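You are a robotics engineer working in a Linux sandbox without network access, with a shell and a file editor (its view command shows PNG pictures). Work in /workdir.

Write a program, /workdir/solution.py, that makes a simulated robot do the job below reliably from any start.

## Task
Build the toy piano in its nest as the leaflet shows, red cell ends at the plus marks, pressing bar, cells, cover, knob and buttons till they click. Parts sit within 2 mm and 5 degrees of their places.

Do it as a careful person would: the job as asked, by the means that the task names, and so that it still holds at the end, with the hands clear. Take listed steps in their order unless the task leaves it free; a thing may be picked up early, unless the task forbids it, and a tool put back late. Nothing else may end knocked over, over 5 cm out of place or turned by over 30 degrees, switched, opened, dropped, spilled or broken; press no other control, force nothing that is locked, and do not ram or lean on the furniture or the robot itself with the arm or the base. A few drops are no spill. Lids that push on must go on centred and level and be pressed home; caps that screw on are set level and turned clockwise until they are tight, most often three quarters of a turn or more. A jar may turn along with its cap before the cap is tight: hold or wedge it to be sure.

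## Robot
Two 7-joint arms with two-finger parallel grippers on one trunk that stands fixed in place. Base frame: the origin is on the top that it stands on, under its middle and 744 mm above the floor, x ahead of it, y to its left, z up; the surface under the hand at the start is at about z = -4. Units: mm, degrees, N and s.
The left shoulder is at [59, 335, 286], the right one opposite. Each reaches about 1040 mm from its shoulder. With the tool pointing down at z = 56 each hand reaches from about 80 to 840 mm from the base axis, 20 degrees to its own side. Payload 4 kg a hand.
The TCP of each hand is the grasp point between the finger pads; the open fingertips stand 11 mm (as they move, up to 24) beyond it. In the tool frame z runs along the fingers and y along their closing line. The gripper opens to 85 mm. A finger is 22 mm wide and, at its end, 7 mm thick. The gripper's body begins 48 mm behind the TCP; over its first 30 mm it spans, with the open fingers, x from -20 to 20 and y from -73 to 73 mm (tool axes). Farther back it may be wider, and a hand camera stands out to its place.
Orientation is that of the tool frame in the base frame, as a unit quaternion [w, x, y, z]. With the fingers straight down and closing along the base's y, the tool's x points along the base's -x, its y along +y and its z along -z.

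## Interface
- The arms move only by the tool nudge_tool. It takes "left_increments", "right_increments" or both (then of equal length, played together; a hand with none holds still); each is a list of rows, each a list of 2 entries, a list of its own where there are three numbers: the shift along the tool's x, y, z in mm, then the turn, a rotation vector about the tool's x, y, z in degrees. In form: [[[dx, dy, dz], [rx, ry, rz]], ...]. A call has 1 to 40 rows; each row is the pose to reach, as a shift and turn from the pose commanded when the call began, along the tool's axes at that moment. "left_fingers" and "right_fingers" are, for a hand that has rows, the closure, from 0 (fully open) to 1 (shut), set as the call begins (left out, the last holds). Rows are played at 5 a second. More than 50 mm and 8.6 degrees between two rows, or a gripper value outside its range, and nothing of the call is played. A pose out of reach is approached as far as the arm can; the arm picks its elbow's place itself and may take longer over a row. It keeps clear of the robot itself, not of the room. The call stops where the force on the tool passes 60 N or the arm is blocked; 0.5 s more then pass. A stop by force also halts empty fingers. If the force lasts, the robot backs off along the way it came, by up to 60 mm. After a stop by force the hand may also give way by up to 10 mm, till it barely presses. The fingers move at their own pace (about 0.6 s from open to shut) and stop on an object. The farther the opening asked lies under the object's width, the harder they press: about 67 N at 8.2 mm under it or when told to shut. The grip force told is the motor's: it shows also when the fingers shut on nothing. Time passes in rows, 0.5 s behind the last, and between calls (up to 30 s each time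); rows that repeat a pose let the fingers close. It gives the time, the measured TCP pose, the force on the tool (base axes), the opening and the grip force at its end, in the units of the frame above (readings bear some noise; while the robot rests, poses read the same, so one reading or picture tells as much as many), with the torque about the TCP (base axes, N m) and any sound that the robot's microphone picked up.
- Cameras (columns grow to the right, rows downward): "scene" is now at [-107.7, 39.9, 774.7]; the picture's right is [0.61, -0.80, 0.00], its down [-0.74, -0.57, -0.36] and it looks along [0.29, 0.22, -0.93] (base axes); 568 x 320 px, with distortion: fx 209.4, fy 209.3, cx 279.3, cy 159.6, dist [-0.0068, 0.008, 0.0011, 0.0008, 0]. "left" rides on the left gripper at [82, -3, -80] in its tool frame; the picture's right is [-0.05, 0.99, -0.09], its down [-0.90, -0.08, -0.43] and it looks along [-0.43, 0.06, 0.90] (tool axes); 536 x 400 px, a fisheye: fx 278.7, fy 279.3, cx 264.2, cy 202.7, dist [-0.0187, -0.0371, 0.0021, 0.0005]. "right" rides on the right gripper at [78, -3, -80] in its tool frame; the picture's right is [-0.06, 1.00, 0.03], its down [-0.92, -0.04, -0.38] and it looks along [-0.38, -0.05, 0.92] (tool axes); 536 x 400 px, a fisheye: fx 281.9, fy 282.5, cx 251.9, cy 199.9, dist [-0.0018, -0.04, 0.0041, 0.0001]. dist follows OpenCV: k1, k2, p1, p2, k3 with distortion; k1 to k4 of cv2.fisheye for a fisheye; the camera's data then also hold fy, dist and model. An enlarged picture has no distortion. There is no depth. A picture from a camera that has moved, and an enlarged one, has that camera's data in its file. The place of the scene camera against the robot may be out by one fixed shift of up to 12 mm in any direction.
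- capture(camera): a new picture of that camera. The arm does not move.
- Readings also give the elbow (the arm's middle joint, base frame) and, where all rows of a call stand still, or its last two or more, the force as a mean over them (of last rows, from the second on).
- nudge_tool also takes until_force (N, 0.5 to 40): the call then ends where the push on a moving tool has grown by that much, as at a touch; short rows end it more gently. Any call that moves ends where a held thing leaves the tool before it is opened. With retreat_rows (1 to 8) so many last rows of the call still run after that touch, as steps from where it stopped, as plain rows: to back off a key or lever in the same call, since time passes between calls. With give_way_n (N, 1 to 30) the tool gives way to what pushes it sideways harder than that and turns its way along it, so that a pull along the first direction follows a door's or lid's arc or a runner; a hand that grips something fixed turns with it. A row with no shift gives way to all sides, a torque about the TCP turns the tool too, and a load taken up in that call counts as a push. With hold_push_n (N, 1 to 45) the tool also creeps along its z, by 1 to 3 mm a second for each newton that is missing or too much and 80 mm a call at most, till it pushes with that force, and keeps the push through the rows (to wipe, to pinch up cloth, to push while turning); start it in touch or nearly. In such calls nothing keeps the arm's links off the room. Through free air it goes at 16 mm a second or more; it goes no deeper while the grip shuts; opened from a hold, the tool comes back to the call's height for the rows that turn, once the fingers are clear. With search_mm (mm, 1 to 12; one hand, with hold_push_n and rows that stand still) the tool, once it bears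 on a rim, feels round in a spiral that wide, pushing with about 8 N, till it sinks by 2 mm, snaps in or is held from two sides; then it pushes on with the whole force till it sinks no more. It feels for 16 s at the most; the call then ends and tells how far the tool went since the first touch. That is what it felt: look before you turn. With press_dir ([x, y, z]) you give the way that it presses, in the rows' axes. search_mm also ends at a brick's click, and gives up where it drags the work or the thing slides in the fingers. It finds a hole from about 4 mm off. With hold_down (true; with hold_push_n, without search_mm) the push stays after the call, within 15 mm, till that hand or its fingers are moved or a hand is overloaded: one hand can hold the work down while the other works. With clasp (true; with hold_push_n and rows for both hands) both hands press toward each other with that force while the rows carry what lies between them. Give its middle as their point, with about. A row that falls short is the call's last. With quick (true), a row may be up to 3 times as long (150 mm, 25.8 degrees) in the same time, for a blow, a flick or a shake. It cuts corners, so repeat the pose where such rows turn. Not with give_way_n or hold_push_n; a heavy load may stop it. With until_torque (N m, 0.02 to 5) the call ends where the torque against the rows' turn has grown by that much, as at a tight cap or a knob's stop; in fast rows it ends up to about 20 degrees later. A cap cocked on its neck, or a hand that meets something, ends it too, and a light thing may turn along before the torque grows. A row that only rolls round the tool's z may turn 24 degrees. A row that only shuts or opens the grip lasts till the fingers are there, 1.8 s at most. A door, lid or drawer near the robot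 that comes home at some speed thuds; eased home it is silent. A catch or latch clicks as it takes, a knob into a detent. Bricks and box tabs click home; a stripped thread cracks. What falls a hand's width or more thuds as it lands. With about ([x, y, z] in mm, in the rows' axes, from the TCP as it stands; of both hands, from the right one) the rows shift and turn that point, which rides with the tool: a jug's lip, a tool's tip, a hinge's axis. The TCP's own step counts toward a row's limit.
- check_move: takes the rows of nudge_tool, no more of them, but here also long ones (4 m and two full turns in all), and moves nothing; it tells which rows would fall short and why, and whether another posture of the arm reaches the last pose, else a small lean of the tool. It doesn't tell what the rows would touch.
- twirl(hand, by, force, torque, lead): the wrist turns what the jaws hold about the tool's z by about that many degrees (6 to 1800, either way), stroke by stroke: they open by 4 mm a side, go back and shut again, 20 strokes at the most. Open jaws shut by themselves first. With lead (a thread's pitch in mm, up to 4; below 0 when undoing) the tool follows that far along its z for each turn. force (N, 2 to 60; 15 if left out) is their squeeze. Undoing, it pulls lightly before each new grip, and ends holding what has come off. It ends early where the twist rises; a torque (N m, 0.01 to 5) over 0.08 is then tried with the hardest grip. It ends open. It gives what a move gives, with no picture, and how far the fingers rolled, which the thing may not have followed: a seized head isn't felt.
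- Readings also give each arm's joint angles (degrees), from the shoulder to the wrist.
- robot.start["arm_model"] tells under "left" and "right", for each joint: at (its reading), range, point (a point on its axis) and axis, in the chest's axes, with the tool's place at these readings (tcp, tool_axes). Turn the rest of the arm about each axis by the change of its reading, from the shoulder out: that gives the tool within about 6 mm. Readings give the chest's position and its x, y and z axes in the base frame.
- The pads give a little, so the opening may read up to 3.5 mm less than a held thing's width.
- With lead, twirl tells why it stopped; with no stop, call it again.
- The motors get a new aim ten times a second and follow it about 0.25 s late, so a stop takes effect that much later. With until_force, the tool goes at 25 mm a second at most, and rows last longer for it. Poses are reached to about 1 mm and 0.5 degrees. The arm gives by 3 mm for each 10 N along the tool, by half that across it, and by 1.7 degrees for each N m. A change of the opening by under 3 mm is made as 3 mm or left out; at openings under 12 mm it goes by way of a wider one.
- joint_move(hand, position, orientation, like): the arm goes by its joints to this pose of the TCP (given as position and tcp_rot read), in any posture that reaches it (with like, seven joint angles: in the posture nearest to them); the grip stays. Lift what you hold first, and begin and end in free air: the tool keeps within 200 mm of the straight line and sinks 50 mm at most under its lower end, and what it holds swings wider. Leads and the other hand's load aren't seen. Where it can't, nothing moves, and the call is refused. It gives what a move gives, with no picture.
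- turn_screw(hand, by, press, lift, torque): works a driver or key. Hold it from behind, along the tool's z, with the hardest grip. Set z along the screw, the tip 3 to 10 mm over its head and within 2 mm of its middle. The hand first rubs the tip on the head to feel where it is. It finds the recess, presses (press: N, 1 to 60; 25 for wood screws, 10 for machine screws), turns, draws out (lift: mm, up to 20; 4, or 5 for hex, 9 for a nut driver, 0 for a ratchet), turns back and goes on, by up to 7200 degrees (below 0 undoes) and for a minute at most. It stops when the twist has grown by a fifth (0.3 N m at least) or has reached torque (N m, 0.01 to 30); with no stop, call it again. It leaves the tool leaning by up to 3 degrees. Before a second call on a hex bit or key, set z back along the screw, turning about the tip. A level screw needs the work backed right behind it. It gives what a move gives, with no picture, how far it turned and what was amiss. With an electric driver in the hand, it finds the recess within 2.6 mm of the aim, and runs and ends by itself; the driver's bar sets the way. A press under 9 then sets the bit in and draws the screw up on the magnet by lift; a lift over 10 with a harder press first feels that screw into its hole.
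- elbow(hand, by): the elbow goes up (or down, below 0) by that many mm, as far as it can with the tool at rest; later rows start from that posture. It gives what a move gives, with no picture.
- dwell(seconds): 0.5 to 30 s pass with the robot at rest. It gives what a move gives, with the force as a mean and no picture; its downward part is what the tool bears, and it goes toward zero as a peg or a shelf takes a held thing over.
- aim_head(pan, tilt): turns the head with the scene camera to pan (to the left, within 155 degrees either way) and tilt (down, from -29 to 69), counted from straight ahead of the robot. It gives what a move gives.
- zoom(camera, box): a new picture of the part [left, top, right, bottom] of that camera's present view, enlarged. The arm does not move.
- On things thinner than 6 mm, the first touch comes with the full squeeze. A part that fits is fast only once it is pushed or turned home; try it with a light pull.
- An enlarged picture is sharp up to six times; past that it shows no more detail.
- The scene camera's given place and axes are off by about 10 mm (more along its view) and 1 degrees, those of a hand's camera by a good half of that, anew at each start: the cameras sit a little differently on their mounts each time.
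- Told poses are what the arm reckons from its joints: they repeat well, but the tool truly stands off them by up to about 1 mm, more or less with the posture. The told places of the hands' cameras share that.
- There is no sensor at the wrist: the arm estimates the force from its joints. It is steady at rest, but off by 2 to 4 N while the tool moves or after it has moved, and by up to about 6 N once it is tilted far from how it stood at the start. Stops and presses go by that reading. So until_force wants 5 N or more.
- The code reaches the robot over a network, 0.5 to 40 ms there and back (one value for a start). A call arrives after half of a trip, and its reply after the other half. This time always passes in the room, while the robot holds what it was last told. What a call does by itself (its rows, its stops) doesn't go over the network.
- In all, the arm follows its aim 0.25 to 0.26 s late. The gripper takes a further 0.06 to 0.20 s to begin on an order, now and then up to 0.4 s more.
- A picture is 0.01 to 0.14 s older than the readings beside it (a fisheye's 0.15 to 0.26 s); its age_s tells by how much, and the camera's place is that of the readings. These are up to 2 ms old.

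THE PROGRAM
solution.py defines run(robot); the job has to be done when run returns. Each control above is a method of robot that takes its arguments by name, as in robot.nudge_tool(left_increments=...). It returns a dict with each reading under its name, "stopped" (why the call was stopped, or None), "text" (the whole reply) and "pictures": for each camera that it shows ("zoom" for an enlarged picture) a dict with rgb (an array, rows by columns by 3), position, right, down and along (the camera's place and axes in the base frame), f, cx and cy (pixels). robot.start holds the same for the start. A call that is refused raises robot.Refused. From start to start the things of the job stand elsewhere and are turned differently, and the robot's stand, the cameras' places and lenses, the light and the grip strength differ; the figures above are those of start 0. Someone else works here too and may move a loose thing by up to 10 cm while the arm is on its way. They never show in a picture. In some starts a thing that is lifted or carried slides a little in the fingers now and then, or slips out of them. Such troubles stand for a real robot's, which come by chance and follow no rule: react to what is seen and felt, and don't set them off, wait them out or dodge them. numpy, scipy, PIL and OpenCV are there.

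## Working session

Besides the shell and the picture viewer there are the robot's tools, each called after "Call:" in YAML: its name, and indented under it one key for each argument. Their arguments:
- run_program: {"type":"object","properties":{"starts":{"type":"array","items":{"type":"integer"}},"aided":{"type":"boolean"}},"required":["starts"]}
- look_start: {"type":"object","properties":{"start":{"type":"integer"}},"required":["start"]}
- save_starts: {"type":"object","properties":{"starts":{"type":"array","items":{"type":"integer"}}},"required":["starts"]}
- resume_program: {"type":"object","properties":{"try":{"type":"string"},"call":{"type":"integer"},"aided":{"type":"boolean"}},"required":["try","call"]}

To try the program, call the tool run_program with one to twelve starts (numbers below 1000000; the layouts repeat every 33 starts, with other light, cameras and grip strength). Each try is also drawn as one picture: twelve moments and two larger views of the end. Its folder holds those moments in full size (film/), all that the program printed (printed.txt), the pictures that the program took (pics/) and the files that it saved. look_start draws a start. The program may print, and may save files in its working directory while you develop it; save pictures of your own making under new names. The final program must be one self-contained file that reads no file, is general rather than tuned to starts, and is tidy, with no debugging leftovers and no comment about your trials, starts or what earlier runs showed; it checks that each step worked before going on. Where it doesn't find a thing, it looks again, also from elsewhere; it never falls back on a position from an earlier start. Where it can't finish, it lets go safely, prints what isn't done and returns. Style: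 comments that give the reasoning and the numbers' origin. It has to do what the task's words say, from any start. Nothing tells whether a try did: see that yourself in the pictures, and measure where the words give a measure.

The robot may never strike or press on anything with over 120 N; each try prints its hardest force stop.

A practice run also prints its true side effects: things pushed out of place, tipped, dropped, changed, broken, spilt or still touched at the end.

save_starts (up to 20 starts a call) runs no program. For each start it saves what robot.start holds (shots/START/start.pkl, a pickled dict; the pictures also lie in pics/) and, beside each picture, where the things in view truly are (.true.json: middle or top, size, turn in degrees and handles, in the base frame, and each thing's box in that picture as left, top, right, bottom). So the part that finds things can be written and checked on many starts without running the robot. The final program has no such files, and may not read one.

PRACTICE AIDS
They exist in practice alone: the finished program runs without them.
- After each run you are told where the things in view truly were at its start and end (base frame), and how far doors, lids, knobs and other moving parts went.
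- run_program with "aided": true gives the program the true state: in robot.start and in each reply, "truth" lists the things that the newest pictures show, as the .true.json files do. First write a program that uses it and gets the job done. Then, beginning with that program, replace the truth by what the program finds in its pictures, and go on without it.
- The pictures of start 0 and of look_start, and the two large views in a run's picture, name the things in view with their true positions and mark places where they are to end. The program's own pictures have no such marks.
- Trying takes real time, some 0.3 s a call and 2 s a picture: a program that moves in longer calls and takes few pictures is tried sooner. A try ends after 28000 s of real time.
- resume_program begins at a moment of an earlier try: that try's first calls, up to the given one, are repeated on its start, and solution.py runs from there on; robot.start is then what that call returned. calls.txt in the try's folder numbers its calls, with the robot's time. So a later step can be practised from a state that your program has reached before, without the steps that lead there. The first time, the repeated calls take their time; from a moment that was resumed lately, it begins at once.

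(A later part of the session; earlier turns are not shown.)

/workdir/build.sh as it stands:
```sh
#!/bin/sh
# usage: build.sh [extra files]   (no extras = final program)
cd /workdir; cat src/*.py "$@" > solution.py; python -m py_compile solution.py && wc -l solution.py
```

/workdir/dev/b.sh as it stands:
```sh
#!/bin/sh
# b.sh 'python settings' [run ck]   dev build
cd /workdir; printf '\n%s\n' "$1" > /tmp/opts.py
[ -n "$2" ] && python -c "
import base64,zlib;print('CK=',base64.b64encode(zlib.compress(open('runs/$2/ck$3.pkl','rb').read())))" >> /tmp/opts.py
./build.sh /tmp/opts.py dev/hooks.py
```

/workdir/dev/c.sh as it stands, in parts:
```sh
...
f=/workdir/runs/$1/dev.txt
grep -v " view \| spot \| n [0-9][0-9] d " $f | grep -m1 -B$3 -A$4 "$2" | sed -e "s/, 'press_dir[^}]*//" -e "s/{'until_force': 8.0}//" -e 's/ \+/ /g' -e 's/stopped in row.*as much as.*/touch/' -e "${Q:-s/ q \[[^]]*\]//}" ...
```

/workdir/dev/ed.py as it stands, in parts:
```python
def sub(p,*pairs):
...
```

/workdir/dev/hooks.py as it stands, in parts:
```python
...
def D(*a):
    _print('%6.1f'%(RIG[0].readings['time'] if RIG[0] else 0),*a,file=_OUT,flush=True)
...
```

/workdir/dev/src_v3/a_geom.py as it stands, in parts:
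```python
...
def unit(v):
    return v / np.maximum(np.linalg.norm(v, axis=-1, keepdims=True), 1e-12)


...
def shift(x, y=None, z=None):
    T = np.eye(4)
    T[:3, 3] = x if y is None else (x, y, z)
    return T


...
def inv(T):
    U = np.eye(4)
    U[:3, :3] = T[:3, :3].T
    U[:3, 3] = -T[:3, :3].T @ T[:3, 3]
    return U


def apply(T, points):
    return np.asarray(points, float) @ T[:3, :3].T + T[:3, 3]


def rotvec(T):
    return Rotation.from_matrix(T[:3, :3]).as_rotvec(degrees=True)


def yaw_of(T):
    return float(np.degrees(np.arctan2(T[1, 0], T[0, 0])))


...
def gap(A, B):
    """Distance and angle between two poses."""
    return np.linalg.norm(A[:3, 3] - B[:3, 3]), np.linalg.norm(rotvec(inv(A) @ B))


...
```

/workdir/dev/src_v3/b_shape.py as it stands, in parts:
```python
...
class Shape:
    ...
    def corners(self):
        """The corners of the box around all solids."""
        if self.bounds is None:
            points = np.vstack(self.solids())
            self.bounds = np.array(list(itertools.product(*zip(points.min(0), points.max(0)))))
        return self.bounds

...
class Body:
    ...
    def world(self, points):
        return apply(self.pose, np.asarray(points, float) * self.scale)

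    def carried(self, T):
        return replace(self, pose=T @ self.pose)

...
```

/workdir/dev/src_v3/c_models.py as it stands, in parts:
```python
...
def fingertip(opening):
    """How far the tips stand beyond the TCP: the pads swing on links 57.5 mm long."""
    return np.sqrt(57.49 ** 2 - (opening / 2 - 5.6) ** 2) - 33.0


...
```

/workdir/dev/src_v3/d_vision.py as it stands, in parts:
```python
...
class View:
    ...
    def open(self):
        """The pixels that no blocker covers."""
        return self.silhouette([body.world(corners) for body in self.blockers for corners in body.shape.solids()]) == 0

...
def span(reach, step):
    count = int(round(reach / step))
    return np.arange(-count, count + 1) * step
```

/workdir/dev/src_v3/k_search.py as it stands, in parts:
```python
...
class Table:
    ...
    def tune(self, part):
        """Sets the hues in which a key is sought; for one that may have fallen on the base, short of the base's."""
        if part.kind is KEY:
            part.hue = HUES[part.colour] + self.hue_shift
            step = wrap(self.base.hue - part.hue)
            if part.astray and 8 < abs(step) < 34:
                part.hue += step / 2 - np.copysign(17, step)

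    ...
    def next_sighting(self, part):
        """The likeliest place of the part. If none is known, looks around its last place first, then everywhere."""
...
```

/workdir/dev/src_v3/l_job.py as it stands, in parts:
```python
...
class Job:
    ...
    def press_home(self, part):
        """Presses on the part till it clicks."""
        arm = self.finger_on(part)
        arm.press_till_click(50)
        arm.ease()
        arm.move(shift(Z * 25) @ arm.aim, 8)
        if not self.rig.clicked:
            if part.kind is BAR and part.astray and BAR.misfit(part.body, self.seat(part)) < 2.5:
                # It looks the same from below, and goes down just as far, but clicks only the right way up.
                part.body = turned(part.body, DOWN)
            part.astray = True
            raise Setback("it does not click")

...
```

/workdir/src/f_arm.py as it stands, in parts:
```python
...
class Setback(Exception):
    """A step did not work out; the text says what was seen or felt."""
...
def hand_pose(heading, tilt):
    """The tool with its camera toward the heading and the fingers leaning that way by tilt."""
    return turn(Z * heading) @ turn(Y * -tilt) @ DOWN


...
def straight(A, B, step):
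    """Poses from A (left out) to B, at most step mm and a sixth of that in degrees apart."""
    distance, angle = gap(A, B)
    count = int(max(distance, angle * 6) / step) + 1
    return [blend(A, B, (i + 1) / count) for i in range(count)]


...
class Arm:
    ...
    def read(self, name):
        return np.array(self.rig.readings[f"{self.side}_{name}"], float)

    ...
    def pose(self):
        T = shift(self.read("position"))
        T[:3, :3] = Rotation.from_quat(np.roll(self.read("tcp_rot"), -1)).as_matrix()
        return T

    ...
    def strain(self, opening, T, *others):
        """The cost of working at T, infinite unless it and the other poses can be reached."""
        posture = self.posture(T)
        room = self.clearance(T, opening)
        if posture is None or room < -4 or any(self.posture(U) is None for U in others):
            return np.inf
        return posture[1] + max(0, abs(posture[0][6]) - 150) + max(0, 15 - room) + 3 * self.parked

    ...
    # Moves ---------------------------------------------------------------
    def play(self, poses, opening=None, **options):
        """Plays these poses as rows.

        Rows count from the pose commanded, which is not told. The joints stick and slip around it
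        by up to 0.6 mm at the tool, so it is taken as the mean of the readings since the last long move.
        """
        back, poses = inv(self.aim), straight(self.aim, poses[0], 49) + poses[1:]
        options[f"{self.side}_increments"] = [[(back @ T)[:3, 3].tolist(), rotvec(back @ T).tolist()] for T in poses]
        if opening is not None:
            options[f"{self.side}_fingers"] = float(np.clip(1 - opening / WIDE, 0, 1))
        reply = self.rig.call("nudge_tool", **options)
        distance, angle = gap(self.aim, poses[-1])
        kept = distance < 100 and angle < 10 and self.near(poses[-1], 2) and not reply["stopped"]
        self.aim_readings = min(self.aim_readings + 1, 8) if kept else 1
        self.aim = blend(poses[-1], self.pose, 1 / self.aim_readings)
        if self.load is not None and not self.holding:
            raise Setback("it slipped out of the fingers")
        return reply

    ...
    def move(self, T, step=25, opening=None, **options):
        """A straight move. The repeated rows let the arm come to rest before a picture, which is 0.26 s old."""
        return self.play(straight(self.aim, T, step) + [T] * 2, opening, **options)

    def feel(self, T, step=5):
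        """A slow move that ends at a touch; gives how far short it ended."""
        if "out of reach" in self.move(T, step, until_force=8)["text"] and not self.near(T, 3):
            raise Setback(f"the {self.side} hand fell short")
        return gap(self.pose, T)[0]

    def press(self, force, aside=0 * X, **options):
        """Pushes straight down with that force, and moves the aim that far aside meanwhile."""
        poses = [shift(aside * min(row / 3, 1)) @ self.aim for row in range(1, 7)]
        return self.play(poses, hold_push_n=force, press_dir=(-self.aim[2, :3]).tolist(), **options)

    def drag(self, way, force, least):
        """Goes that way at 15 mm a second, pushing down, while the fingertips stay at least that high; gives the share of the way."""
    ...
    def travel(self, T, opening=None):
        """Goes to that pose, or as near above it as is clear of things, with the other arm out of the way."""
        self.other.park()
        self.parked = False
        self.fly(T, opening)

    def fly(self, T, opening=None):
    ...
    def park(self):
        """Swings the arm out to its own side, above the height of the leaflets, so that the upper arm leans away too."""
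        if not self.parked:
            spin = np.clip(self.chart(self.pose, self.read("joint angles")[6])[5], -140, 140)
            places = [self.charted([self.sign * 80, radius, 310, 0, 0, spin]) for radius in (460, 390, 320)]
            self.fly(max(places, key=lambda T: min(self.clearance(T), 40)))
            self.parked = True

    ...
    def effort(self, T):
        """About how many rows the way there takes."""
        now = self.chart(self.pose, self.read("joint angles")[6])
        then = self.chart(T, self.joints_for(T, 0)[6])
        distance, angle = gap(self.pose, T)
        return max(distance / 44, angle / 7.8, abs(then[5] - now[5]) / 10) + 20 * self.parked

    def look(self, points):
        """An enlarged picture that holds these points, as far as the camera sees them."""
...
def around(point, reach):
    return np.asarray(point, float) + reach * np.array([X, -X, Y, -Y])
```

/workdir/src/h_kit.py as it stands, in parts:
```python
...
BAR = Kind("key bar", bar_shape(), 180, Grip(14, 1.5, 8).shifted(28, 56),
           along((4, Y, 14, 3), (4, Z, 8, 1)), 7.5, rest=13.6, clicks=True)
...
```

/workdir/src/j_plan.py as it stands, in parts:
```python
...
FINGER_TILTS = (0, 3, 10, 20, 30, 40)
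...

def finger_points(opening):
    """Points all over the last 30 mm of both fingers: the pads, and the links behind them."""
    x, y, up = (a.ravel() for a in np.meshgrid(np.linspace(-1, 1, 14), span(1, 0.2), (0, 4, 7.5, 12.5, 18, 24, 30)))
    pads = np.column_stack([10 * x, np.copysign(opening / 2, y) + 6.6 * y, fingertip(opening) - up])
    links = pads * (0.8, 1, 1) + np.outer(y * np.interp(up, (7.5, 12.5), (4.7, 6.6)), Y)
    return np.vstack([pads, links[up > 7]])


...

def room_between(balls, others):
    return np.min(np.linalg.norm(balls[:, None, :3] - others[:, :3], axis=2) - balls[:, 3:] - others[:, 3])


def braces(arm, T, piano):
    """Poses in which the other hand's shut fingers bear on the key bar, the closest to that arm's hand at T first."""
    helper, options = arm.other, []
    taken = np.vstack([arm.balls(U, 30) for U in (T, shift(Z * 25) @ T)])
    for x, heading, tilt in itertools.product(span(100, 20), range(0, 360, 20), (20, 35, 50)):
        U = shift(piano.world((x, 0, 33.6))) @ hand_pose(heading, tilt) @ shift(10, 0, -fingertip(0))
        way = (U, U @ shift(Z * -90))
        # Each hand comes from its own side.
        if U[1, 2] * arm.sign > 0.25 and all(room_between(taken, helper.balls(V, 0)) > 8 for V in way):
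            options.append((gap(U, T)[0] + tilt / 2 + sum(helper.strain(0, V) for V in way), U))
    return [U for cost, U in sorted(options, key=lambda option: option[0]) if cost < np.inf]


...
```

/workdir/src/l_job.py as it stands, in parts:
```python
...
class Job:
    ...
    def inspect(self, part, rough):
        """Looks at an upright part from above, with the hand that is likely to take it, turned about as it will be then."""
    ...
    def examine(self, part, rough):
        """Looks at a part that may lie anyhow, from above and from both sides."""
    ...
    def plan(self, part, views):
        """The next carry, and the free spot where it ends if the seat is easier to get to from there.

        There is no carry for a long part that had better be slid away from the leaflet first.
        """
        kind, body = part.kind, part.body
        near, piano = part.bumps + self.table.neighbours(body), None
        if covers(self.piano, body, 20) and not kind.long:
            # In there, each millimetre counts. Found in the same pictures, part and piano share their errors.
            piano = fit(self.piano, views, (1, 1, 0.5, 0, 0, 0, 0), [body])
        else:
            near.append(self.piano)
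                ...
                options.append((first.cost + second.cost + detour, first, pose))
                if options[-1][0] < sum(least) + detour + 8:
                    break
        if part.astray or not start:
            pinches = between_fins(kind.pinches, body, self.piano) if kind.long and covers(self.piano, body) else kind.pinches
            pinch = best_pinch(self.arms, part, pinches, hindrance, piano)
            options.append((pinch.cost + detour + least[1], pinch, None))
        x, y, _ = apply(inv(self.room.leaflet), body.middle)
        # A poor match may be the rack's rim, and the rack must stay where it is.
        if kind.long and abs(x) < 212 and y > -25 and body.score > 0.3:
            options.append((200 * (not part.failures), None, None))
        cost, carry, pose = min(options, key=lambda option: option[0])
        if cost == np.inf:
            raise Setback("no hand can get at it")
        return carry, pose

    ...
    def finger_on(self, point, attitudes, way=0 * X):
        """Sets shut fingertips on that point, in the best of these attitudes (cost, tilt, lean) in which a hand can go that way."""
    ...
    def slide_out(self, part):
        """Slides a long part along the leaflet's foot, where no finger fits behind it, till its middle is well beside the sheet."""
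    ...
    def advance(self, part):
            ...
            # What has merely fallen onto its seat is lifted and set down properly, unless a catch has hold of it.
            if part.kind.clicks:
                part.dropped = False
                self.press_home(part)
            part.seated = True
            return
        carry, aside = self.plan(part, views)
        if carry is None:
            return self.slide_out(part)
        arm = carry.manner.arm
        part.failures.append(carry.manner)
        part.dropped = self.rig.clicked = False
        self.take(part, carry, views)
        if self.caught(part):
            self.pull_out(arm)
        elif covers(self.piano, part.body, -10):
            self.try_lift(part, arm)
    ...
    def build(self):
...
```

View /workdir/v/a.png

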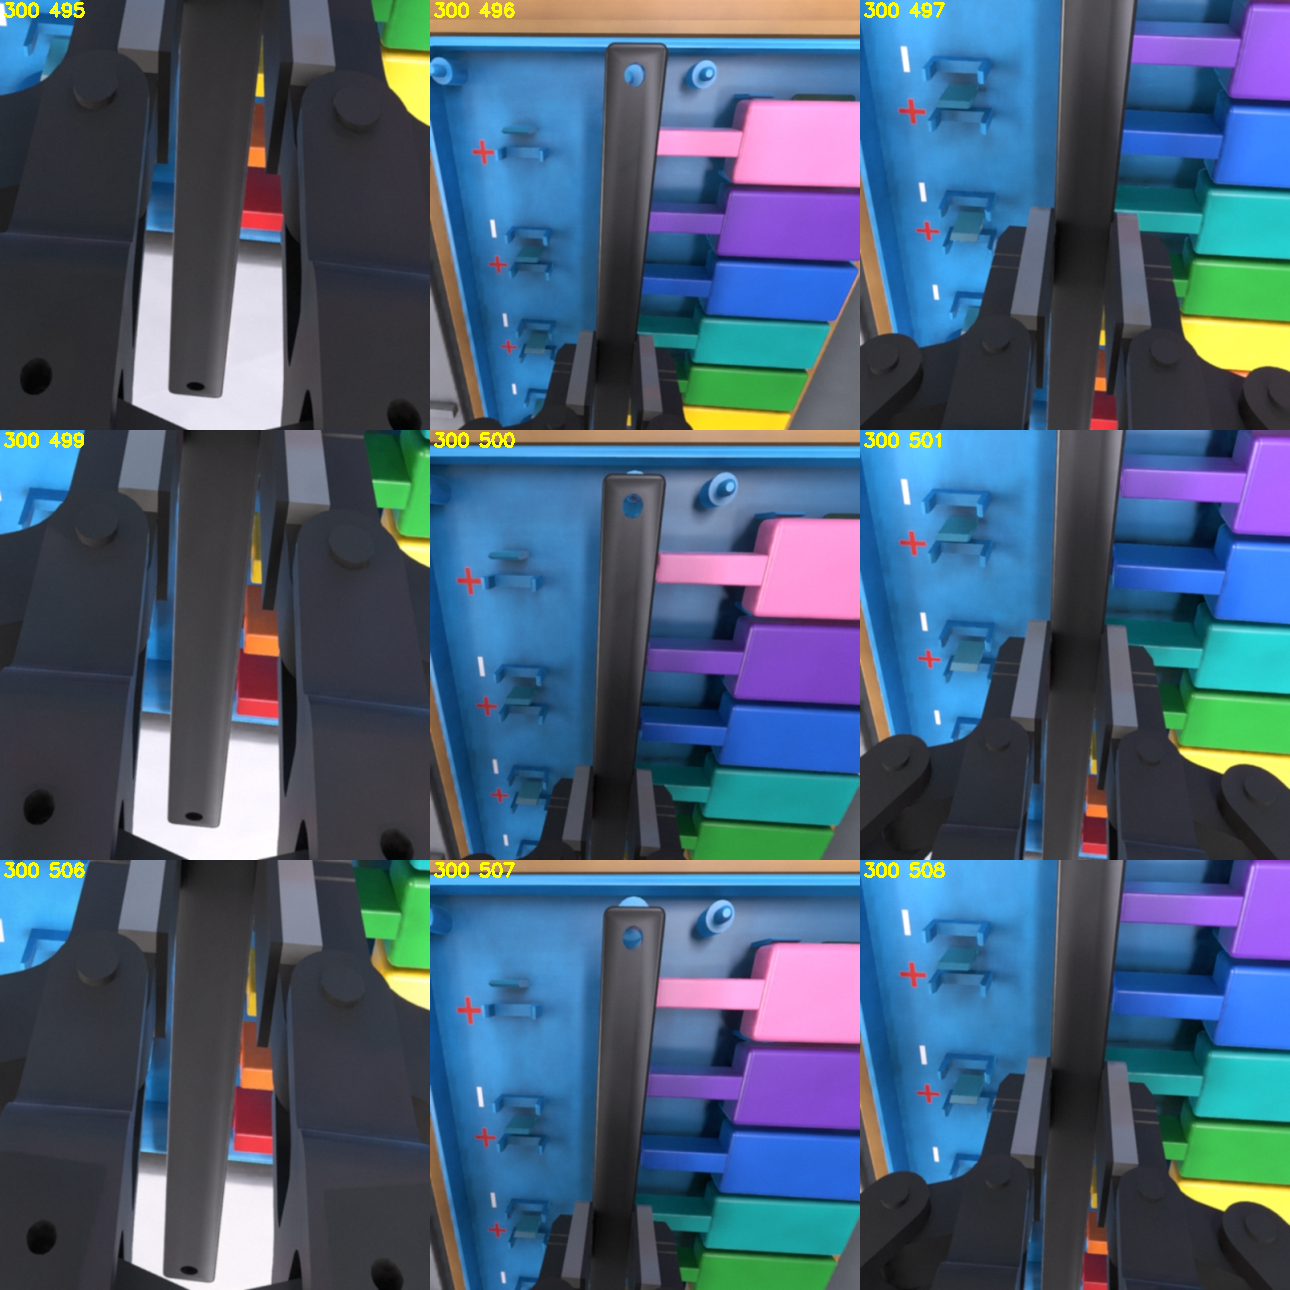

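```bash
cd /workdir && grep -B12 "SLIDE" runs/051_start253/dev.txt | grep TRY; cat > dev/groove.py <<'EOF'
UPTO=11
def resumed(job):
    part=job.parts[10]; job.table.tune(part)
    rough=job.table.next_sighting(part); part.body=rough
    job.inspect(part,rough)
    back=job.room.leaflet[:3,1]
    for x in (60,-60):
        arm=job.finger_on(part.body.world((x,0,8)),[(t,t,0) for t in FINGER_TILTS])
        arm.press(6); arm.drag(back*9,6,-5); arm.move(shift(Z*25)@arm.aim,8)
    part.astray=True
    job.table.unseen=job.table.unseen*0
    job.build()
EOF
dev/b.sh "$(cat dev/groove.py)" 069_start300 427
```

```text
1119.4 TRY ck521 key bar astray
3067 solution.py
```

Call:
resume_program:
  try: "069_start300"
  call: 427
  aided: true

```text
start 300: the program ran to its end; ended at 1458 s after 265 calls; force stops 0; side effects: none; picture: runs/070_start300/film.png
truly, at the start (base frame, mm): contact board middle [443.0, -94.0, 11.0], turned 100.0 degrees; dome strip middle [492.0, -82.0, 12.0], turned -79.0 degrees; red piano key middle [503.0, 311.0, 4.0], turned 1.0 degrees; orange piano key middle [324.0, 430.0, 4.0], turned -96.0 degrees; yellow piano key middle [374.0, 244.0, 8.0], turned 101.0 degrees; green piano key middle [232.0, 186.0, 8.0], turned 81.0 degrees; teal piano key middle [425.0, 151.0, 8.0], turned 49.0 degrees; blue piano key middle [555.0, 234.0, 4.0], turned 97.0 degrees; purple piano key middle [363.0, 324.0, 8.0], turned 64.0 degrees; pink piano key middle [317.0, 122.0, 8.0], turned -91.0 degrees; large speaker middle [646.0, -389.0, 3.0], turned -147.0 degrees; key bar middle [555.0, -75.0, 9.0], turned 97.0 degrees; dry cell middle [449.0, -302.0, 10.0], turned 108.0 degrees; dry cell middle [461.0, -434.0, 10.0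], turned 19.0 degrees; dry cell middle [495.0, -516.0, 10.0], turned -152.0 degrees; piano cover middle [244.0, -470.0, 21.0], turned 114.0 degrees
truly, at the end (base frame, mm): contact board middle [252.0, -128.0, 11.0], turned -79.0 degrees; dome strip middle [252.0, -128.0, 17.0], turned 101.0 degrees; red piano key middle [262.0, -24.0, 28.0], turned -79.0 degrees; orange piano key middle [267.0, -52.0, 28.0], turned -79.0 degrees; yellow piano key middle [273.0, -80.0, 28.0], turned -79.0 degrees; green piano key middle [278.0, -108.0, 28.0], turned -79.0 degrees; teal piano key middle [284.0, -136.0, 28.0], turned -79.0 degrees; blue piano key middle [288.0, -165.0, 28.0], turned -79.0 degrees; purple piano key middle [295.0, -193.0, 28.0], turned -79.0 degrees; pink piano key middle [300.0, -221.0, 28.0], turned -79.0 degrees; large speaker middle [646.0, -389.0, 3.0], turned -147.0 degrees; key bar middle [558.0, -33.0, 1.0], turned 101.0 degrees; dry cell middle [449.0, -302.0, 10.0], turned 108.0 degrees; dry cell middle [461.0, -434.0, 10.0], turned 19.0 degrees; dry cell middle [495.0, -516.0, 10.0], turned -152.0 degrees; piano cover middle [244.0, -470.0, 21.0], turned 114.0 degrees
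key bar: it is not where it was thought to be
key bar: the fingers met something beside it
Stopped, as the key bar could not be fitted. Not fitted: key bar, speaker, cell 1, cell 2, cell 3, cover, purple knob, red button, yellow button, green button.
```

```bash
cd /workdir && grep "TRY\|FALLEN\|PLAN\|SETBACK\|press<\|drag<\|feel<finger" runs/070_start300/dev.txt | sed "s/{'hold_push_n.*}//; s/ q \[.*//; s/{'until_force': 8.0}//" | cut -c1-170 | head -90
```

```text
 760.5    c437 nudge r move<feel<finger_on 5  p [546.9, -14.1, 57.3] F [0.2, 0.4, 0.3] o 0.0 34.6
 763.0    c438 nudge r move<feel<finger_on 10  p [546.9, -13.5, 41.5] F [0.6, -2.4, 0.7] o 0.0 34.4
 764.7    c439 nudge r press<resumed<run 6  p [548.0, -13.1, 33.7] F [-1.4, -0.5, 8.4] o 0.0 34.4
 766.0    c440 nudge r drag<resumed<run 4  p [555.6, -11.2, 32.9] F [-2.7, -1.8, 3.3] o 0.0 34.9
 772.6    c443 nudge r move<feel<finger_on 8  p [561.9, -135.5, 56.6] F [0.2, 0.4, 0.3] o 0.0 34.2
 775.1    c444 nudge r move<feel<finger_on 10  p [563.2, -135.3, 42.1] F [-0.2, -1.1, 4.2] o 0.0 34.6
 776.8    c445 nudge r press<resumed<run 6  p [563.3, -135.3, 42.0] F [-1.7, -1.5, 6.1] o 0.0 34.6
 778.1    c446 nudge r drag<resumed<run 4  p [572.4, -133.7, 40.4] F [1.2, -0.4, 3.6] o 0.0 34.1
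 779.8 TRY ck447 key bar astray
 811.8 FALLEN #102 key bar [4, 3, 2] sc 0.20 n 1176 [560.17 -76.     5.62] up [ 0.   -0.74  0.68] cpu 7 [([560.0, -75.0, 1.0], 0)]
 811.8 SETBACK key bar: it is not where it was thought to be
 811.8 TRY ck459 key bar astray
 881.7 FALLEN #115 key bar [16, 15, 14] sc 0.46 n 1042 [560.53 -75.33   3.06] up [ 0.01 -0.47  0.88] cpu 6 [([560.0, -75.0, 1.0], 0)]
 881.7 PLAN key bar [560.53 -75.33   3.06] tilt 28 left Pinch [0 0 4] 14 90 0 76 sp8 loc [  7. 234.  -5.] yaw 179 sl -0 lean -28 
 921.3 SETBACK key bar: the fingers met something beside it
 923.7 TRY ck501 key bar astray
 933.5 FALLEN #145 key bar [20, 19, 18] sc 0.79 n 1176 [559.96 -75.06   0.54] up [-0.    0.08  1.  ] cpu 7 [([560.0, -75.0, 1.0], 0)]
 933.5 PLAN key bar [559.96 -75.06   0.54] tilt 0 SLIDE
 948.8    c509 nudge l move<feel<finger_on 13  p [534.6, 34.0, 42.2] F [-2.1, -2.2, 0.8] o 0.0 36.2
 951.5    c510 nudge l move<feel<finger_on 11  p [534.7, 34.6, 28.5] F [-4.3, -0.5, 7.5] o 0.0 36.3
 953.2    c511 nudge l press<slide_out<advance 6  p [534.8, 34.7, 28.4] F [-5.1, -0.5, 9.7] o 0.0 36.2
 956.1    c512 nudge l drag<slide_out<advance 12  p [529.2, 66.1, 21.6] F [-1.7, -5.6, 9.0] o 0.0 35.9
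 957.8 TRY ck513 key bar astray
 966.6 FALLEN #149 key bar [23, 22, 21] sc 0.80 n 1176 [562.25 -72.05   0.65] up [ 0. -0.  1.] cpu 6 [([562.0, -72.0, 1.0], 0)]
 966.6 PLAN key bar [562.25 -72.05   0.65] tilt 0 SLIDE
 981.0    c521 nudge l move<feel<finger_on 12  p [537.4, 36.3, 43.3] F [-1.6, -0.7, 1.7] o 0.0 36.0
 983.7    c522 nudge l move<feel<finger_on 11  p [538.3, 36.2, 29.6] F [-2.5, 1.0, 7.1] o 0.0 36.2
 985.4    c523 nudge l press<slide_out<advance 6  p [538.4, 36.2, 29.6] F [-2.8, 1.2, 9.6] o 0.0 36.0
 988.3    c524 nudge l drag<slide_out<advance 12  p [531.2, 68.4, 21.9] F [-1.0, -4.1, 6.9] o 0.0 35.9
 990.0 TRY ck525 key bar astray
 998.9 FALLEN #153 key bar [26, 25, 24] sc 0.80 n 1176 [561.05 -65.94   0.53] up [0.01 0.   1.  ] cpu 7 [([561.0, -66.0, 1.0], 0)]
 998.9 PLAN key bar [561.05 -65.94   0.53] tilt 0 SLIDE
1013.8    c533 nudge l move<feel<finger_on 12  p [532.9, 43.4, 42.7] F [-0.5, -2.3, 1.5] o 0.0 35.6
1016.5    c534 nudge l move<feel<finger_on 11  p [532.9, 43.2, 28.9] F [-3.2, -1.7, 6.1] o 0.0 35.7
1018.3    c535 nudge l press<slide_out<advance 6  p [532.9, 43.2, 28.8] F [-4.5, -1.1, 9.9] o 0.0 36.7
1021.2    c536 nudge l drag<slide_out<advance 12  p [527.6, 74.6, 21.5] F [-2.8, -4.5, 9.6] o 0.0 36.5
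1022.9 TRY ck537 key bar astray
1031.3 FALLEN #157 key bar [29, 28, 27] sc 0.78 n 1176 [557.08 -62.97   1.37] up [-0. -0.  1.] cpu 7 [([557.0, -63.0, 1.0], 0)]
1031.3 PLAN key bar [557.08 -62.97   1.37] tilt 0 SLIDE
1046.6    c545 nudge l move<feel<finger_on 12  p [535.9, 46.7, 42.3] F [-2.0, -1.7, 0.6] o 0.0 36.3
1049.1    c546 nudge l move<feel<finger_on 10  p [535.9, 46.3, 29.4] F [-2.1, -0.5, 5.8] o 0.0 36.3
1050.8    c547 nudge l press<slide_out<advance 6  p [535.9, 46.3, 29.4] F [-3.9, 0.7, 10.6] o 0.0 36.3
1053.7    c548 nudge l drag<slide_out<advance 12  p [529.9, 77.6, 22.0] F [-1.6, -5.8, 9.1] o 0.0 36.4
1055.4 TRY ck549 key bar astray
1064.2 FALLEN #161 key bar [32, 31, 30] sc 0.81 n 1176 [556.59 -60.99   1.1 ] up [-0. -0.  1.] cpu 6 [([557.0, -62.0, 1.0], 0)]
1064.2 PLAN key bar [556.59 -60.99   1.1 ] tilt 0 SLIDE
1078.1    c557 nudge l move<feel<finger_on 12  p [532.7, 48.6, 42.2] F [-2.1, -1.9, 1.4] o 0.0 36.1
1080.6    c558 nudge l move<feel<finger_on 10  p [534.9, 48.4, 29.0] F [-0.2, -2.4, 3.4] o 0.0 36.3
1082.3    c559 nudge l press<slide_out<advance 6  p [534.8, 48.3, 29.0] F [-1.1, -2.0, 8.2] o 0.0 36.1
1085.2    c560 nudge l drag<slide_out<advance 12  p [526.4, 81.9, 22.1] F [-0.6, -3.8, 5.8] o 0.0 36.3
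1086.9 TRY ck561 key bar astray
1098.6 FALLEN #165 key bar [35, 34, 33] sc 0.74 n 1176 [556.27 -51.78   0.91] up [-0.  0.  1.] cpu 7 [([556.0, -52.0, 1.0], 0)]
1098.6 PLAN key bar [556.27 -51.78   0.91] tilt 0 SLIDE
1113.3    c571 nudge l move<feel<finger_on 12  p [533.7, 57.7, 43.0] F [-1.0, -0.7, 0.5] o 0.0 35.2
1116.0    c572 nudge l move<feel<finger_on 11  p [533.1, 57.5, 29.4] F [-2.4, -1.1, 5.6] o 0.0 35.0
1117.7    c573 nudge l press<slide_out<advance 6  p [533.2, 57.3, 29.3] F [-3.8, -0.1, 11.0] o 0.0 35.1
1120.7    c574 nudge l drag<slide_out<advance 12  p [527.6, 89.9, 22.0] F [-0.8, -3.0, 9.1] o 0.0 35.2
1122.4 TRY ck575 key bar astray
1131.2 FALLEN #169 key bar [38, 37, 36] sc 0.81 n 1176 [562.26 -52.11   0.61] up [ 0. -0.  1.] cpu 7 [([562.0, -52.0, 1.0], 0)]
1131.2 PLAN key bar [562.26 -52.11   0.61] tilt 0 SLIDE
1154.2    c586 nudge l move<feel<finger_on 12  p [539.2, 57.3, 42.8] F [-1.5, -1.8, 2.6] o 0.0 36.8
1156.8    c587 nudge l move<feel<finger_on 10  p [539.2, 56.6, 30.5] F [-2.7, -0.4, 8.7] o 0.0 36.1
1158.5    c588 nudge l press<slide_out<advance 6  p [539.2, 56.5, 30.5] F [-2.6, -0.4, 8.9] o 0.0 36.2
1161.4    c589 nudge l drag<slide_out<advance 12  p [534.2, 89.6, 21.9] F [0.8, -6.7, 8.8] o 0.0 36.2
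1163.1 TRY ck590 key bar astray
1175.0 FALLEN #173 key bar [41, 40, 39] sc 0.90 n 1176 [562.02 -52.8    0.07] up [0.01 0.   1.  ] cpu 7 [([562.0, -53.0, 1.0], 0)]
1175.0 PLAN key bar [562.02 -52.8    0.07] tilt 0 SLIDE
1194.0    c600 nudge l move<feel<finger_on 12  p [537.5, 55.8, 42.5] F [-1.2, -1.8, 0.6] o 0.0 35.8
1196.5    c601 nudge l move<feel<finger_on 10  p [537.6, 55.7, 30.3] F [-1.8, -1.1, 6.3] o 0.0 36.0
1198.2    c602 nudge l press<slide_out<advance 6  p [537.6, 55.7, 30.2] F [-3.0, -0.7, 9.9] o 0.0 35.4
1201.1    c603 nudge l drag<slide_out<advance 12  p [531.6, 88.6, 21.8] F [-0.6, -5.6, 8.8] o 0.0 36.3
1202.8 TRY ck604 key bar astray
1214.8 FALLEN #177 key bar [44, 43, 42] sc 0.90 n 1176 [562.05 -47.33   0.05] up [ 0.01 -0.    1.  ] cpu 7 [([562.0, -48.0, 1.0], 0)]
1214.8 PLAN key bar [562.05 -47.33   0.05] tilt 0 SLIDE
1233.9    c614 nudge l move<feel<finger_on 12  p [539.4, 61.6, 42.7] F [-0.8, -2.2, 0.4] o 0.0 36.4
1236.4    c615 nudge l move<feel<finger_on 10  p [538.8, 61.6, 30.4] F [-3.1, -1.3, 6.5] o 0.0 36.0
1238.1    c616 nudge l press<slide_out<advance 6  p [538.8, 61.5, 30.3] F [-4.3, -0.7, 10.2] o 0.0 35.8
1241.0    c617 nudge l drag<slide_out<advance 12  p [533.4, 93.9, 21.9] F [0.2, -5.0, 10.7] o 0.0 35.7
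1242.7 TRY ck618 key bar astray
1254.2 FALLEN #181 key bar [47, 46, 45] sc 0.85 n 1176 [560.57 -49.54  -0.07] up [0.01 0.   1.  ] cpu 7 [([561.0, -50.0, 1.0], 0)]
1254.2 PLAN key bar [560.57 -49.54  -0.07] tilt 0 SLIDE
1273.2    c628 nudge l move<feel<finger_on 12  p [537.7, 59.3, 43.0] F [-1.1, -2.1, 1.1] o 0.0 31.8
1275.9    c629 nudge l move<feel<finger_on 11  p [537.4, 60.5, 30.2] F [-2.4, -1.4, 3.1] o 0.0 31.9
1277.6    c630 nudge l press<slide_out<advance 6  p [537.4, 60.4, 30.1] F [-4.6, -0.2, 9.7] o 0.0 31.7
1280.5    c631 nudge l drag<slide_out<advance 12  p [532.1, 92.3, 21.7] F [-0.7, -4.9, 10.1] o 0.0 32.0
1282.2 TRY ck632 key bar astray
1294.2 FALLEN #185 key bar [50, 49, 48] sc 0.85 n 1176 [558.82 -48.85   0.24] up [0. 0. 1.] cpu 6 [([559.0, -49.0, 1.0], 0)]
1294.2 PLAN key bar [558.82 -48.85   0.24] tilt 0 SLIDE
1312.9    c642 nudge l move<feel<finger_on 12  p [536.7, 60.4, 43.2] F [-0.1, -0.2, 1.4] o 0.0 36.1
1315.6    c643 nudge l move<feel<finger_on 11  p [536.6, 60.2, 30.4] F [-2.9, 0.0, 7.8] o 0.0 36.1
```

```bash
cd /workdir && cat > dev/probe.py <<'EOF'
UPTO=11
def resumed(job):
    part=job.parts[10]; sheet=job.room.leaflet; left=-sheet[:3,0]
    for att,F in [([(0,35,25),(0,35,-25)],8),([(0,45,15),(0,45,-15)],4)]:
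        job.examine(part,part.body); body=part.body
        hole = body.world((np.copysign(109, left @ body.pose[:3, 0]), 0, 4)) + Z * 4
        arm=job.finger_on(hole,att,left*50); arm.press(F)
        D('ATT',(inv(sheet)@arm.pose)[:3,:3].T.ravel(),'hole',apply(inv(sheet),hole))
        A=arm.aim
        for i in range(1,20):
            arm.play([shift(left*i)@A]*2,hold_push_n=F,press_dir=(-arm.aim[2,:3]).tolist())
            if i%3==1: arm.look(around(hole,20))
            D('P',i,apply(inv(sheet),arm.pose[:3,3]),'%.1f'%arm.tip_height,sheet[:3,:3].T@arm.read('ft_force'),[(t['centre'],t['yaw']) for t in RIG[0].readings.get('truth') or [] if 'bar' in t['name']])
        arm.move(shift(Z*25)@arm.aim,8)
EOF
dev/b.sh "$(cat dev/probe.py)" 070_start300 501; sed -n '70,76p' runs/070_start300/calls.txt | cut -c1-100; wc -l runs/070_start300/calls.txt
```

```text
3069 solution.py
70 152.6 s elbow
71 153.7 s nudge_tool
72 157.0 s nudge_tool
73 157.0 s zoom
74 163.2 s nudge_tool
75 163.2 s zoom
76 168.6 s nudge_tool
692 runs/070_start300/calls.txt
```

Call:
resume_program:
  try: "070_start300"
  call: 501
  aided: true

```text
start 300: the program ran to its end; ended at 1015 s after 74 calls; force stops 0; side effects: none; picture: runs/071_start300/film.png
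truly, at the start (base frame, mm): contact board middle [443.0, -94.0, 11.0], turned 100.0 degrees; dome strip middle [492.0, -82.0, 12.0], turned -79.0 degrees; red piano key middle [503.0, 311.0, 4.0], turned 1.0 degrees; orange piano key middle [324.0, 430.0, 4.0], turned -96.0 degrees; yellow piano key middle [374.0, 244.0, 8.0], turned 101.0 degrees; green piano key middle [232.0, 186.0, 8.0], turned 81.0 degrees; teal piano key middle [425.0, 151.0, 8.0], turned 49.0 degrees; blue piano key middle [555.0, 234.0, 4.0], turned 97.0 degrees; purple piano key middle [363.0, 324.0, 8.0], turned 64.0 degrees; pink piano key middle [317.0, 122.0, 8.0], turned -91.0 degrees; large speaker middle [646.0, -389.0, 3.0], turned -147.0 degrees; key bar middle [555.0, -75.0, 9.0], turned 97.0 degrees; dry cell middle [449.0, -302.0, 10.0], turned 108.0 degrees; dry cell middle [461.0, -434.0, 10.0], turned 19.0 degrees; dry cell middle [495.0, -516.0, 10.0], turned -152.0 degrees; piano cover middle [244.0, -470.0, 21.0], turned 114.0 degrees
truly, at the end (base frame, mm): red piano key middle [262.0, -24.0, 28.0], turned -79.0 degrees; orange piano key middle [267.0, -52.0, 28.0], turned -79.0 degrees; yellow piano key middle [273.0, -80.0, 28.0], turned -79.0 degrees; green piano key middle [278.0, -108.0, 28.0], turned -79.0 degrees; teal piano key middle [284.0, -136.0, 28.0], turned -79.0 degrees; blue piano key middle [288.0, -165.0, 28.0], turned -79.0 degrees; purple piano key middle [295.0, -193.0, 28.0], turned -79.0 degrees; pink piano key middle [300.0, -221.0, 28.0], turned -79.0 degrees; large speaker middle [646.0, -389.0, 3.0], turned -147.0 degrees; key bar middle [560.0, -76.0, 1.0], turned 100.0 degrees; dry cell middle [449.0, -302.0, 10.0], turned 108.0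 degrees; dry cell middle [461.0, -434.0, 10.0], turned 19.0 degrees; dry cell middle [495.0, -516.0, 10.0], turned -152.0 degrees; piano cover middle [244.0, -470.0, 21.0], turned 114.0 degrees; volume knob middle [556.0, -383.0, 10.0], turned 45.0 degrees; red tune button middle [505.0, -360.0, 11.0], turned -171.0 degrees
```

```bash
cd /workdir && grep " P \|ATT\|FALLEN\|Error" runs/071_start300/dev.txt | cut -c1-150; ls runs/071_start300/pics/*.png | wc -l
```

```text
 933.8 FALLEN #3 key bar [2, 1, 0] sc 0.73 n 1176 [559.89 -75.17   0.69] up [0. 0. 1.] cpu 6 [([560.0, -75.0, 1.0], 0)]
 951.4 ATT [ 0.4   0.76  0.52  0.89 -0.17 -0.43 -0.23  0.63 -0.74] hole [-105.64   -6.1     7.59]
 952.3 P 1 [-102.39  -11.92   32.83] 6.9 [ 0.62 -3.08  7.6 ] [([560.0, -75.0, 1.0], 100.0)]
 953.2 P 2 [-102.48  -11.9    32.83] 6.9 [ 2.48 -1.4   7.1 ] [([560.0, -75.0, 1.0], 100.0)]
 954.1 P 3 [-103.25  -12.16   32.83] 6.9 [ 2.91 -2.3   8.8 ] [([560.0, -75.0, 1.0], 100.0)]
 955.0 P 4 [-107.43  -12.16   31.63] 5.7 [ 3.78 -2.57  5.1 ] [([560.0, -75.0, 1.0], 100.0)]
 956.0 P 5 [-107.41  -12.06   31.43] 5.5 [ 3.37 -3.61  7.  ] [([560.0, -75.0, 1.0], 100.0)]
 956.9 P 6 [-107.62  -12.12   31.43] 5.5 [ 4.62 -2.43  6.3 ] [([560.0, -75.0, 1.0], 100.0)]
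 957.8 P 7 [-107.74  -12.2    31.43] 5.5 [ 5.27 -3.27  7.8 ] [([560.0, -75.0, 1.0], 100.0)]
 958.7 P 8 [-109.88  -12.2    31.73] 5.8 [ 5.48 -2.19  6.  ] [([560.0, -74.0, 1.0], 100.0)]
 959.6 P 9 [-110.96  -11.99   31.73] 5.8 [ 5.33 -3.48  6.6 ] [([559.0, -73.0, 1.0], 100.0)]
 960.5 P 10 [-113.88  -10.8    31.73] 5.8 [ 3.96 -3.73  6.2 ] [([559.0, -73.0, 1.0], 100.0)]
 961.5 P 11 [-114.08  -10.77   31.63] 5.7 [ 3.01 -1.81  6.  ] [([559.0, -73.0, 1.0], 100.0)]
 962.4 P 12 [-115.14  -11.48   31.03] 5.1 [ 3.32 -1.26  7.3 ] [([559.0, -73.0, 1.0], 100.0)]
 963.3 P 13 [-119.09  -12.95   28.93] 3.0 [-0.71 -3.63  4.4 ] [([559.0, -73.0, 1.0], 100.0)]
 964.2 P 14 [-116.64  -11.9    29.33] 3.4 [-1.24 -3.22  4.9 ] [([560.0, -74.0, 1.0], 100.0)]
 965.1 P 15 [-116.74  -11.88   28.43] 2.5 [-0.91 -3.08  4.  ] [([560.0, -75.0, 1.0], 100.0)]
 966.0 P 16 [-117.19  -12.61   28.93] 3.0 [-0.68 -4.55  4.6 ] [([560.0, -75.0, 1.0], 100.0)]
 967.0 P 17 [-117.21  -12.7    28.93] 3.0 [ 1.69 -4.4   4.3 ] [([560.0, -75.0, 1.0], 100.0)]
 967.9 P 18 [-118.76  -12.3    28.73] 2.8 [ 3.95 -5.35  4.2 ] [([560.0, -75.0, 1.0], 100.0)]
 968.8 P 19 [-124.69  -10.84   26.43] 0.5 [ 2.52 -2.73  1.6 ] [([560.0, -75.0, 1.0], 100.0)]
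 979.1 FALLEN #14 key bar [12, 11, 10] sc 0.75 n 1176 [559.69 -75.13   0.89] up [-0. -0.  1.] cpu 6 [([560.0, -75.0, 1.0], 0)]
 995.8 ATT [ 0.31  0.66  0.69  0.95 -0.18 -0.26 -0.04  0.73 -0.68] hole [-105.71   -5.97    7.51]
 996.8 P 1 [-107.2   -14.65   32.53] 7.5 [ 2.57 -3.56  3.8 ] [([560.0, -75.0, 1.0], 100.0)]
 997.7 P 2 [-108.57  -14.9    32.63] 7.6 [ 3.   -2.93  3.6 ] [([560.0, -75.0, 1.0], 100.0)]
 998.6 P 3 [-109.2   -14.47   32.53] 7.5 [ 3.21 -3.38  4.  ] [([560.0, -75.0, 1.0], 100.0)]
 999.5 P 4 [-111.74  -14.99   31.63] 6.6 [ 1.78 -3.4   3.1 ] [([560.0, -75.0, 1.0], 100.0)]
1000.4 P 5 [-111.84  -14.97   31.43] 6.4 [ 2.88 -3.51  3.9 ] [([560.0, -75.0, 1.0], 100.0)]
1001.3 P 6 [-113.2   -14.61   31.83] 6.8 [ 3.17 -2.04  5.2 ] [([560.0, -75.0, 1.0], 100.0)]
1002.2 P 7 [-115.88  -14.8    32.03] 7.0 [ 0.99 -2.23  4.4 ] [([560.0, -75.0, 1.0], 100.0)]
1003.2 P 8 [-116.22  -14.94   32.23] 7.2 [ 0.79 -1.17  3.3 ] [([560.0, -75.0, 1.0], 100.0)]
1004.1 P 9 [-116.2   -14.84   32.03] 7.0 [ 1.89 -1.28  4.3 ] [([560.0, -75.0, 1.0], 100.0)]
1005.0 P 10 [-117.49  -14.69   31.93] 6.9 [ 1.4 -1.7  4.1] [([560.0, -75.0, 1.0], 100.0)]
1005.9 P 11 [-118.41  -14.71   32.13] 7.1 [ 1.81 -1.68  3.3 ] [([560.0, -75.0, 1.0], 100.0)]
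1006.8 P 12 [-120.3   -14.45   30.53] 5.5 [ 0.64 -1.96  1.  ] [([560.0, -76.0, 1.0], 100.0)]
1007.7 P 13 [-119.69  -14.97   31.43] 6.5 [ 0.87 -1.8   1.9 ] [([560.0, -76.0, 1.0], 100.0)]
1008.7 P 14 [-120.81  -14.45   30.13] 5.2 [ 0.6  -2.15  1.6 ] [([560.0, -76.0, 1.0], 100.0)]
1009.6 P 15 [-122.67  -14.6    30.53] 5.5 [ 0.95 -2.43  0.8 ] [([560.0, -76.0, 1.0], 100.0)]
1010.5 P 16 [-122.73  -14.89   29.23] 4.2 [ 1.23 -2.58  0.8 ] [([560.0, -76.0, 1.0], 100.0)]
1011.4 P 17 [-124.57  -14.94   28.93] 4.0 [ 1.51 -3.25  1.5 ] [([560.0, -76.0, 1.0], 100.0)]
1012.3 P 18 [-125.71  -14.51   29.43] 4.4 [ 2.39 -2.91  0.8 ] [([560.0, -76.0, 1.0], 100.0)]
1013.2 P 19 [-125.71  -14.51   29.43] 4.4 [ 3.03 -2.73  0.4 ] [([560.0, -76.0, 1.0], 100.0)]
20
```

```bash
cd /workdir && cp dev/src_v3/*.py src/ && cat > /tmp/e.py <<'EOF'
exec(open('/workdir/dev/ed.py').read())
sub('l_job.py',
'''    def finger_on(self, part, way=0 * X):.....    # Setting down ''',
'''    def lift_out(self, part):
        """No finger fits behind a bar that lies at the leaflet's foot. So both hands clasp its ends, and put it back on its rack."""
        (left, right), body = self.arms, part.body
        poses = [beyond_end(arm, body) for arm in self.arms]
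        up = Z * max(0, self.room.table + BAR.rest - body.world(body.shape.corners())[:, 2].min())
        forward = self.room.leaflet[:3, 1] * -45
        right.park()
        for arm, T in zip(self.arms, poses):
            arm.parked = False
            arm.fly(T, 0)
            if arm.feel(shift(Z * 15) @ T) > 3 or arm.feel(T, 3) > 4:
                raise Setback("the fingers met something beyond its end")
        try:
            left.clasp(0 * Z)
            if abs(gap(left.pose, right.pose)[0] - (244 * body.scale + 20)) > 13:
                raise Setback("the hands do not get hold of its ends")
            for way in (up + Z * 5, forward, Z * -4):
                left.clasp(way)
                part.body = part.body.carried(shift(way))
        finally:
            part.astray, part.bumps, part.failures = True, [], []
            for arm in self.arms:
                arm.move(shift(unit((arm.pose - arm.other.pose)[:3, 3]) * 8) @ arm.aim, 4)
            for arm in self.arms:
                arm.move(shift(Z * 30) @ arm.aim, 10)

''',
'''        """Presses on the part till it clicks."""
        arm = self.finger_on(part)
''',
'''        """Presses on the middle of the part's top with shut fingertips till it clicks.

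        Upright, their flat ends keep it level; tilted, they bear with one corner, and may cock it.
        """
        top = part.body.world((0, part.kind.grips[0].place[1], part.kind.shape.corners()[-1, 2]))
        options = []
        for arm, heading, tilt in itertools.product(self.arms, range(0, 360, 15), (0, 3, 10, 20, 30, 40)):
            T = shift(top) @ bearing_pose(heading, tilt)
            options.append((10 * tilt + arm.strain(0, T, shift(Z * 70) @ T) + arm.effort(T), arm, T))
        cost, arm, T = min(options, key=lambda option: option[0])
        if cost == np.inf:
            raise Setback("no finger can get at it")
        arm.travel(shift(Z * 12) @ T, 0)
        arm.feel(shift(Z * 12) @ T)
        arm.feel(shift(Z * -4) @ T, 2)
''',
'''        There is no carry for a long part that had better be slid away from the leaflet first.''',
'''        There is no carry for a bar that had better be lifted away from the leaflet first.''',
'''        # A poor match may be the rack's rim, and the rack must stay where it is.
        if kind.long and abs(x) < 212''','''        # A poor match may be the rack's rim, and the rack must stay where it is.
        if kind is BAR and abs(x) < 212''',
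'return self.slide_out(part)','return self.lift_out(part)')
sub('f_arm.py',
'''    def drag(self, way, force):.....    def press_till_click''',
'''    def clasp(self, way):
        """Both hands go that way while they press toward each other."""
        steps = [shift(way * min(row / 8, 1)) for row in range(1, 11)]
        self.play([S @ self.aim for S in steps], hold_push_n=12, clasp=True, **self.other.rows([S @ self.other.aim for S in steps]))
        self.other.aim = self.other.pose

''',
'''    def play(self, poses, opening=None, **options):''',
'''    def rows(self, poses):
        back = inv(self.aim)
        return {f"{self.side}_increments": [[(back @ T)[:3, 3].tolist(), rotvec(back @ T).tolist()] for T in poses]}

    def play(self, poses, opening=None, **options):''',
'''        back, poses = inv(self.aim), straight(self.aim, poses[0], 49) + poses[1:].....        if opening is not None:''',
'''        options.update(self.rows(straight(self.aim, poses[0], 49) + poses[1:]))
''')
sub('j_plan.py',
'''def finger_points(opening):''',
'''def bearing_pose(heading, tilt):
    """The TCP, from the spot on which shut fingertips bear."""
    return hand_pose(heading, tilt) @ shift(min(2 * tilt, 10), 0, -fingertip(0))


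def finger_points(opening):''',
'''@ hand_pose(heading, tilt) @ shift(10, 0, -fingertip(0))''','''@ bearing_pose(heading, tilt)''',
'''def room_between(balls, others):''',
'''def beyond_end(arm, bar):
    """The pose in which the backs of the hand's shut fingers stand 10 mm off the bar's end on its side, 2 mm clear of the leaflet."""
    sheet, options = arm.room.leaflet, []
    outward = bar.pose[:3, 0] * -arm.sign * np.sign(bar.pose[:3, 0] @ sheet[:3, 0])
    for side, askew, tilt in itertools.product((90, -90), span(20, 10), (0, 15, 30, 40)):
        T = shift(bar.middle + outward * (122 * bar.scale + 17) - Z * 2.5) @ bearing_pose(yaw_of(bar.pose) + side + askew, tilt)
        _, y, z = apply(inv(sheet) @ T, finger_points(0)).T
        T = shift(sheet[:3, 1] * min(0, np.min(0.577 * z - y) - 2)) @ T
        options.append((tilt + 2 * abs(askew) + arm.strain(0, T, shift(Z * 70) @ T, shift(sheet[:3, 1] * -45) @ T), T))
    cost, T = min(options, key=lambda option: option[0])
    if cost == np.inf:
        raise Setback(f"the {arm.side} hand cannot get at its end")
    return T


def room_between(balls, others):''')
EOF
python /tmp/e.py && dev/b.sh 'UPTO=11' 070_start300 501
```

```text
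3064 solution.py
```

Call:
resume_program:
  try: "070_start300"
  call: 501
  aided: true

```text
start 300: the program ran to its end; ended at 1082 s after 80 calls; force stops 0; side effects: none; picture: runs/072_start300/film.png
truly, at the start (base frame, mm): contact board middle [443.0, -94.0, 11.0], turned 100.0 degrees; dome strip middle [492.0, -82.0, 12.0], turned -79.0 degrees; red piano key middle [503.0, 311.0, 4.0], turned 1.0 degrees; orange piano key middle [324.0, 430.0, 4.0], turned -96.0 degrees; yellow piano key middle [374.0, 244.0, 8.0], turned 101.0 degrees; green piano key middle [232.0, 186.0, 8.0], turned 81.0 degrees; teal piano key middle [425.0, 151.0, 8.0], turned 49.0 degrees; blue piano key middle [555.0, 234.0, 4.0], turned 97.0 degrees; purple piano key middle [363.0, 324.0, 8.0], turned 64.0 degrees; pink piano key middle [317.0, 122.0, 8.0], turned -91.0 degrees; large speaker middle [646.0, -389.0, 3.0], turned -147.0 degrees; key bar middle [555.0, -75.0, 9.0], turned 97.0 degrees; dry cell middle [449.0, -302.0, 10.0], turned 108.0 degrees; dry cell middle [461.0, -434.0, 10.0], turned 19.0 degrees; dry cell middle [495.0, -516.0, 10.0], turned -152.0 degrees; piano cover middle [244.0, -470.0, 21.0], turned 114.0 degrees
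truly, at the end (base frame, mm): contact board middle [252.0, -128.0, 11.0], turned -79.0 degrees; dome strip middle [252.0, -128.0, 17.0], turned 101.0 degrees; red piano key middle [262.0, -24.0, 28.0], turned -79.0 degrees; orange piano key middle [267.0, -52.0, 28.0], turned -79.0 degrees; yellow piano key middle [273.0, -80.0, 28.0], turned -79.0 degrees; green piano key middle [278.0, -108.0, 28.0], turned -79.0 degrees; teal piano key middle [284.0, -136.0, 28.0], turned -79.0 degrees; blue piano key middle [288.0, -164.0, 28.0], turned -79.0 degrees; purple piano key middle [295.0, -192.0, 28.0], turned -79.0 degrees; pink piano key middle [300.0, -221.0, 28.0], turned -79.0 degrees; large speaker middle [646.0, -389.0, 3.0], turned -147.0 degrees; key bar middle [325.0, -114.0, 38.0], turned -79.0 degrees; dry cell middle [449.0, -302.0, 10.0], turned 108.0 degrees; dry cell middle [461.0, -434.0, 10.0], turned 19.0 degrees; dry cell middle [495.0, -516.0, 10.0], turned -152.0 degrees; piano cover middle [244.0, -470.0, 21.0], turned 114.0 degrees
All parts are fitted, but these do not look right: cover, purple knob, red button, yellow button, green button.
```

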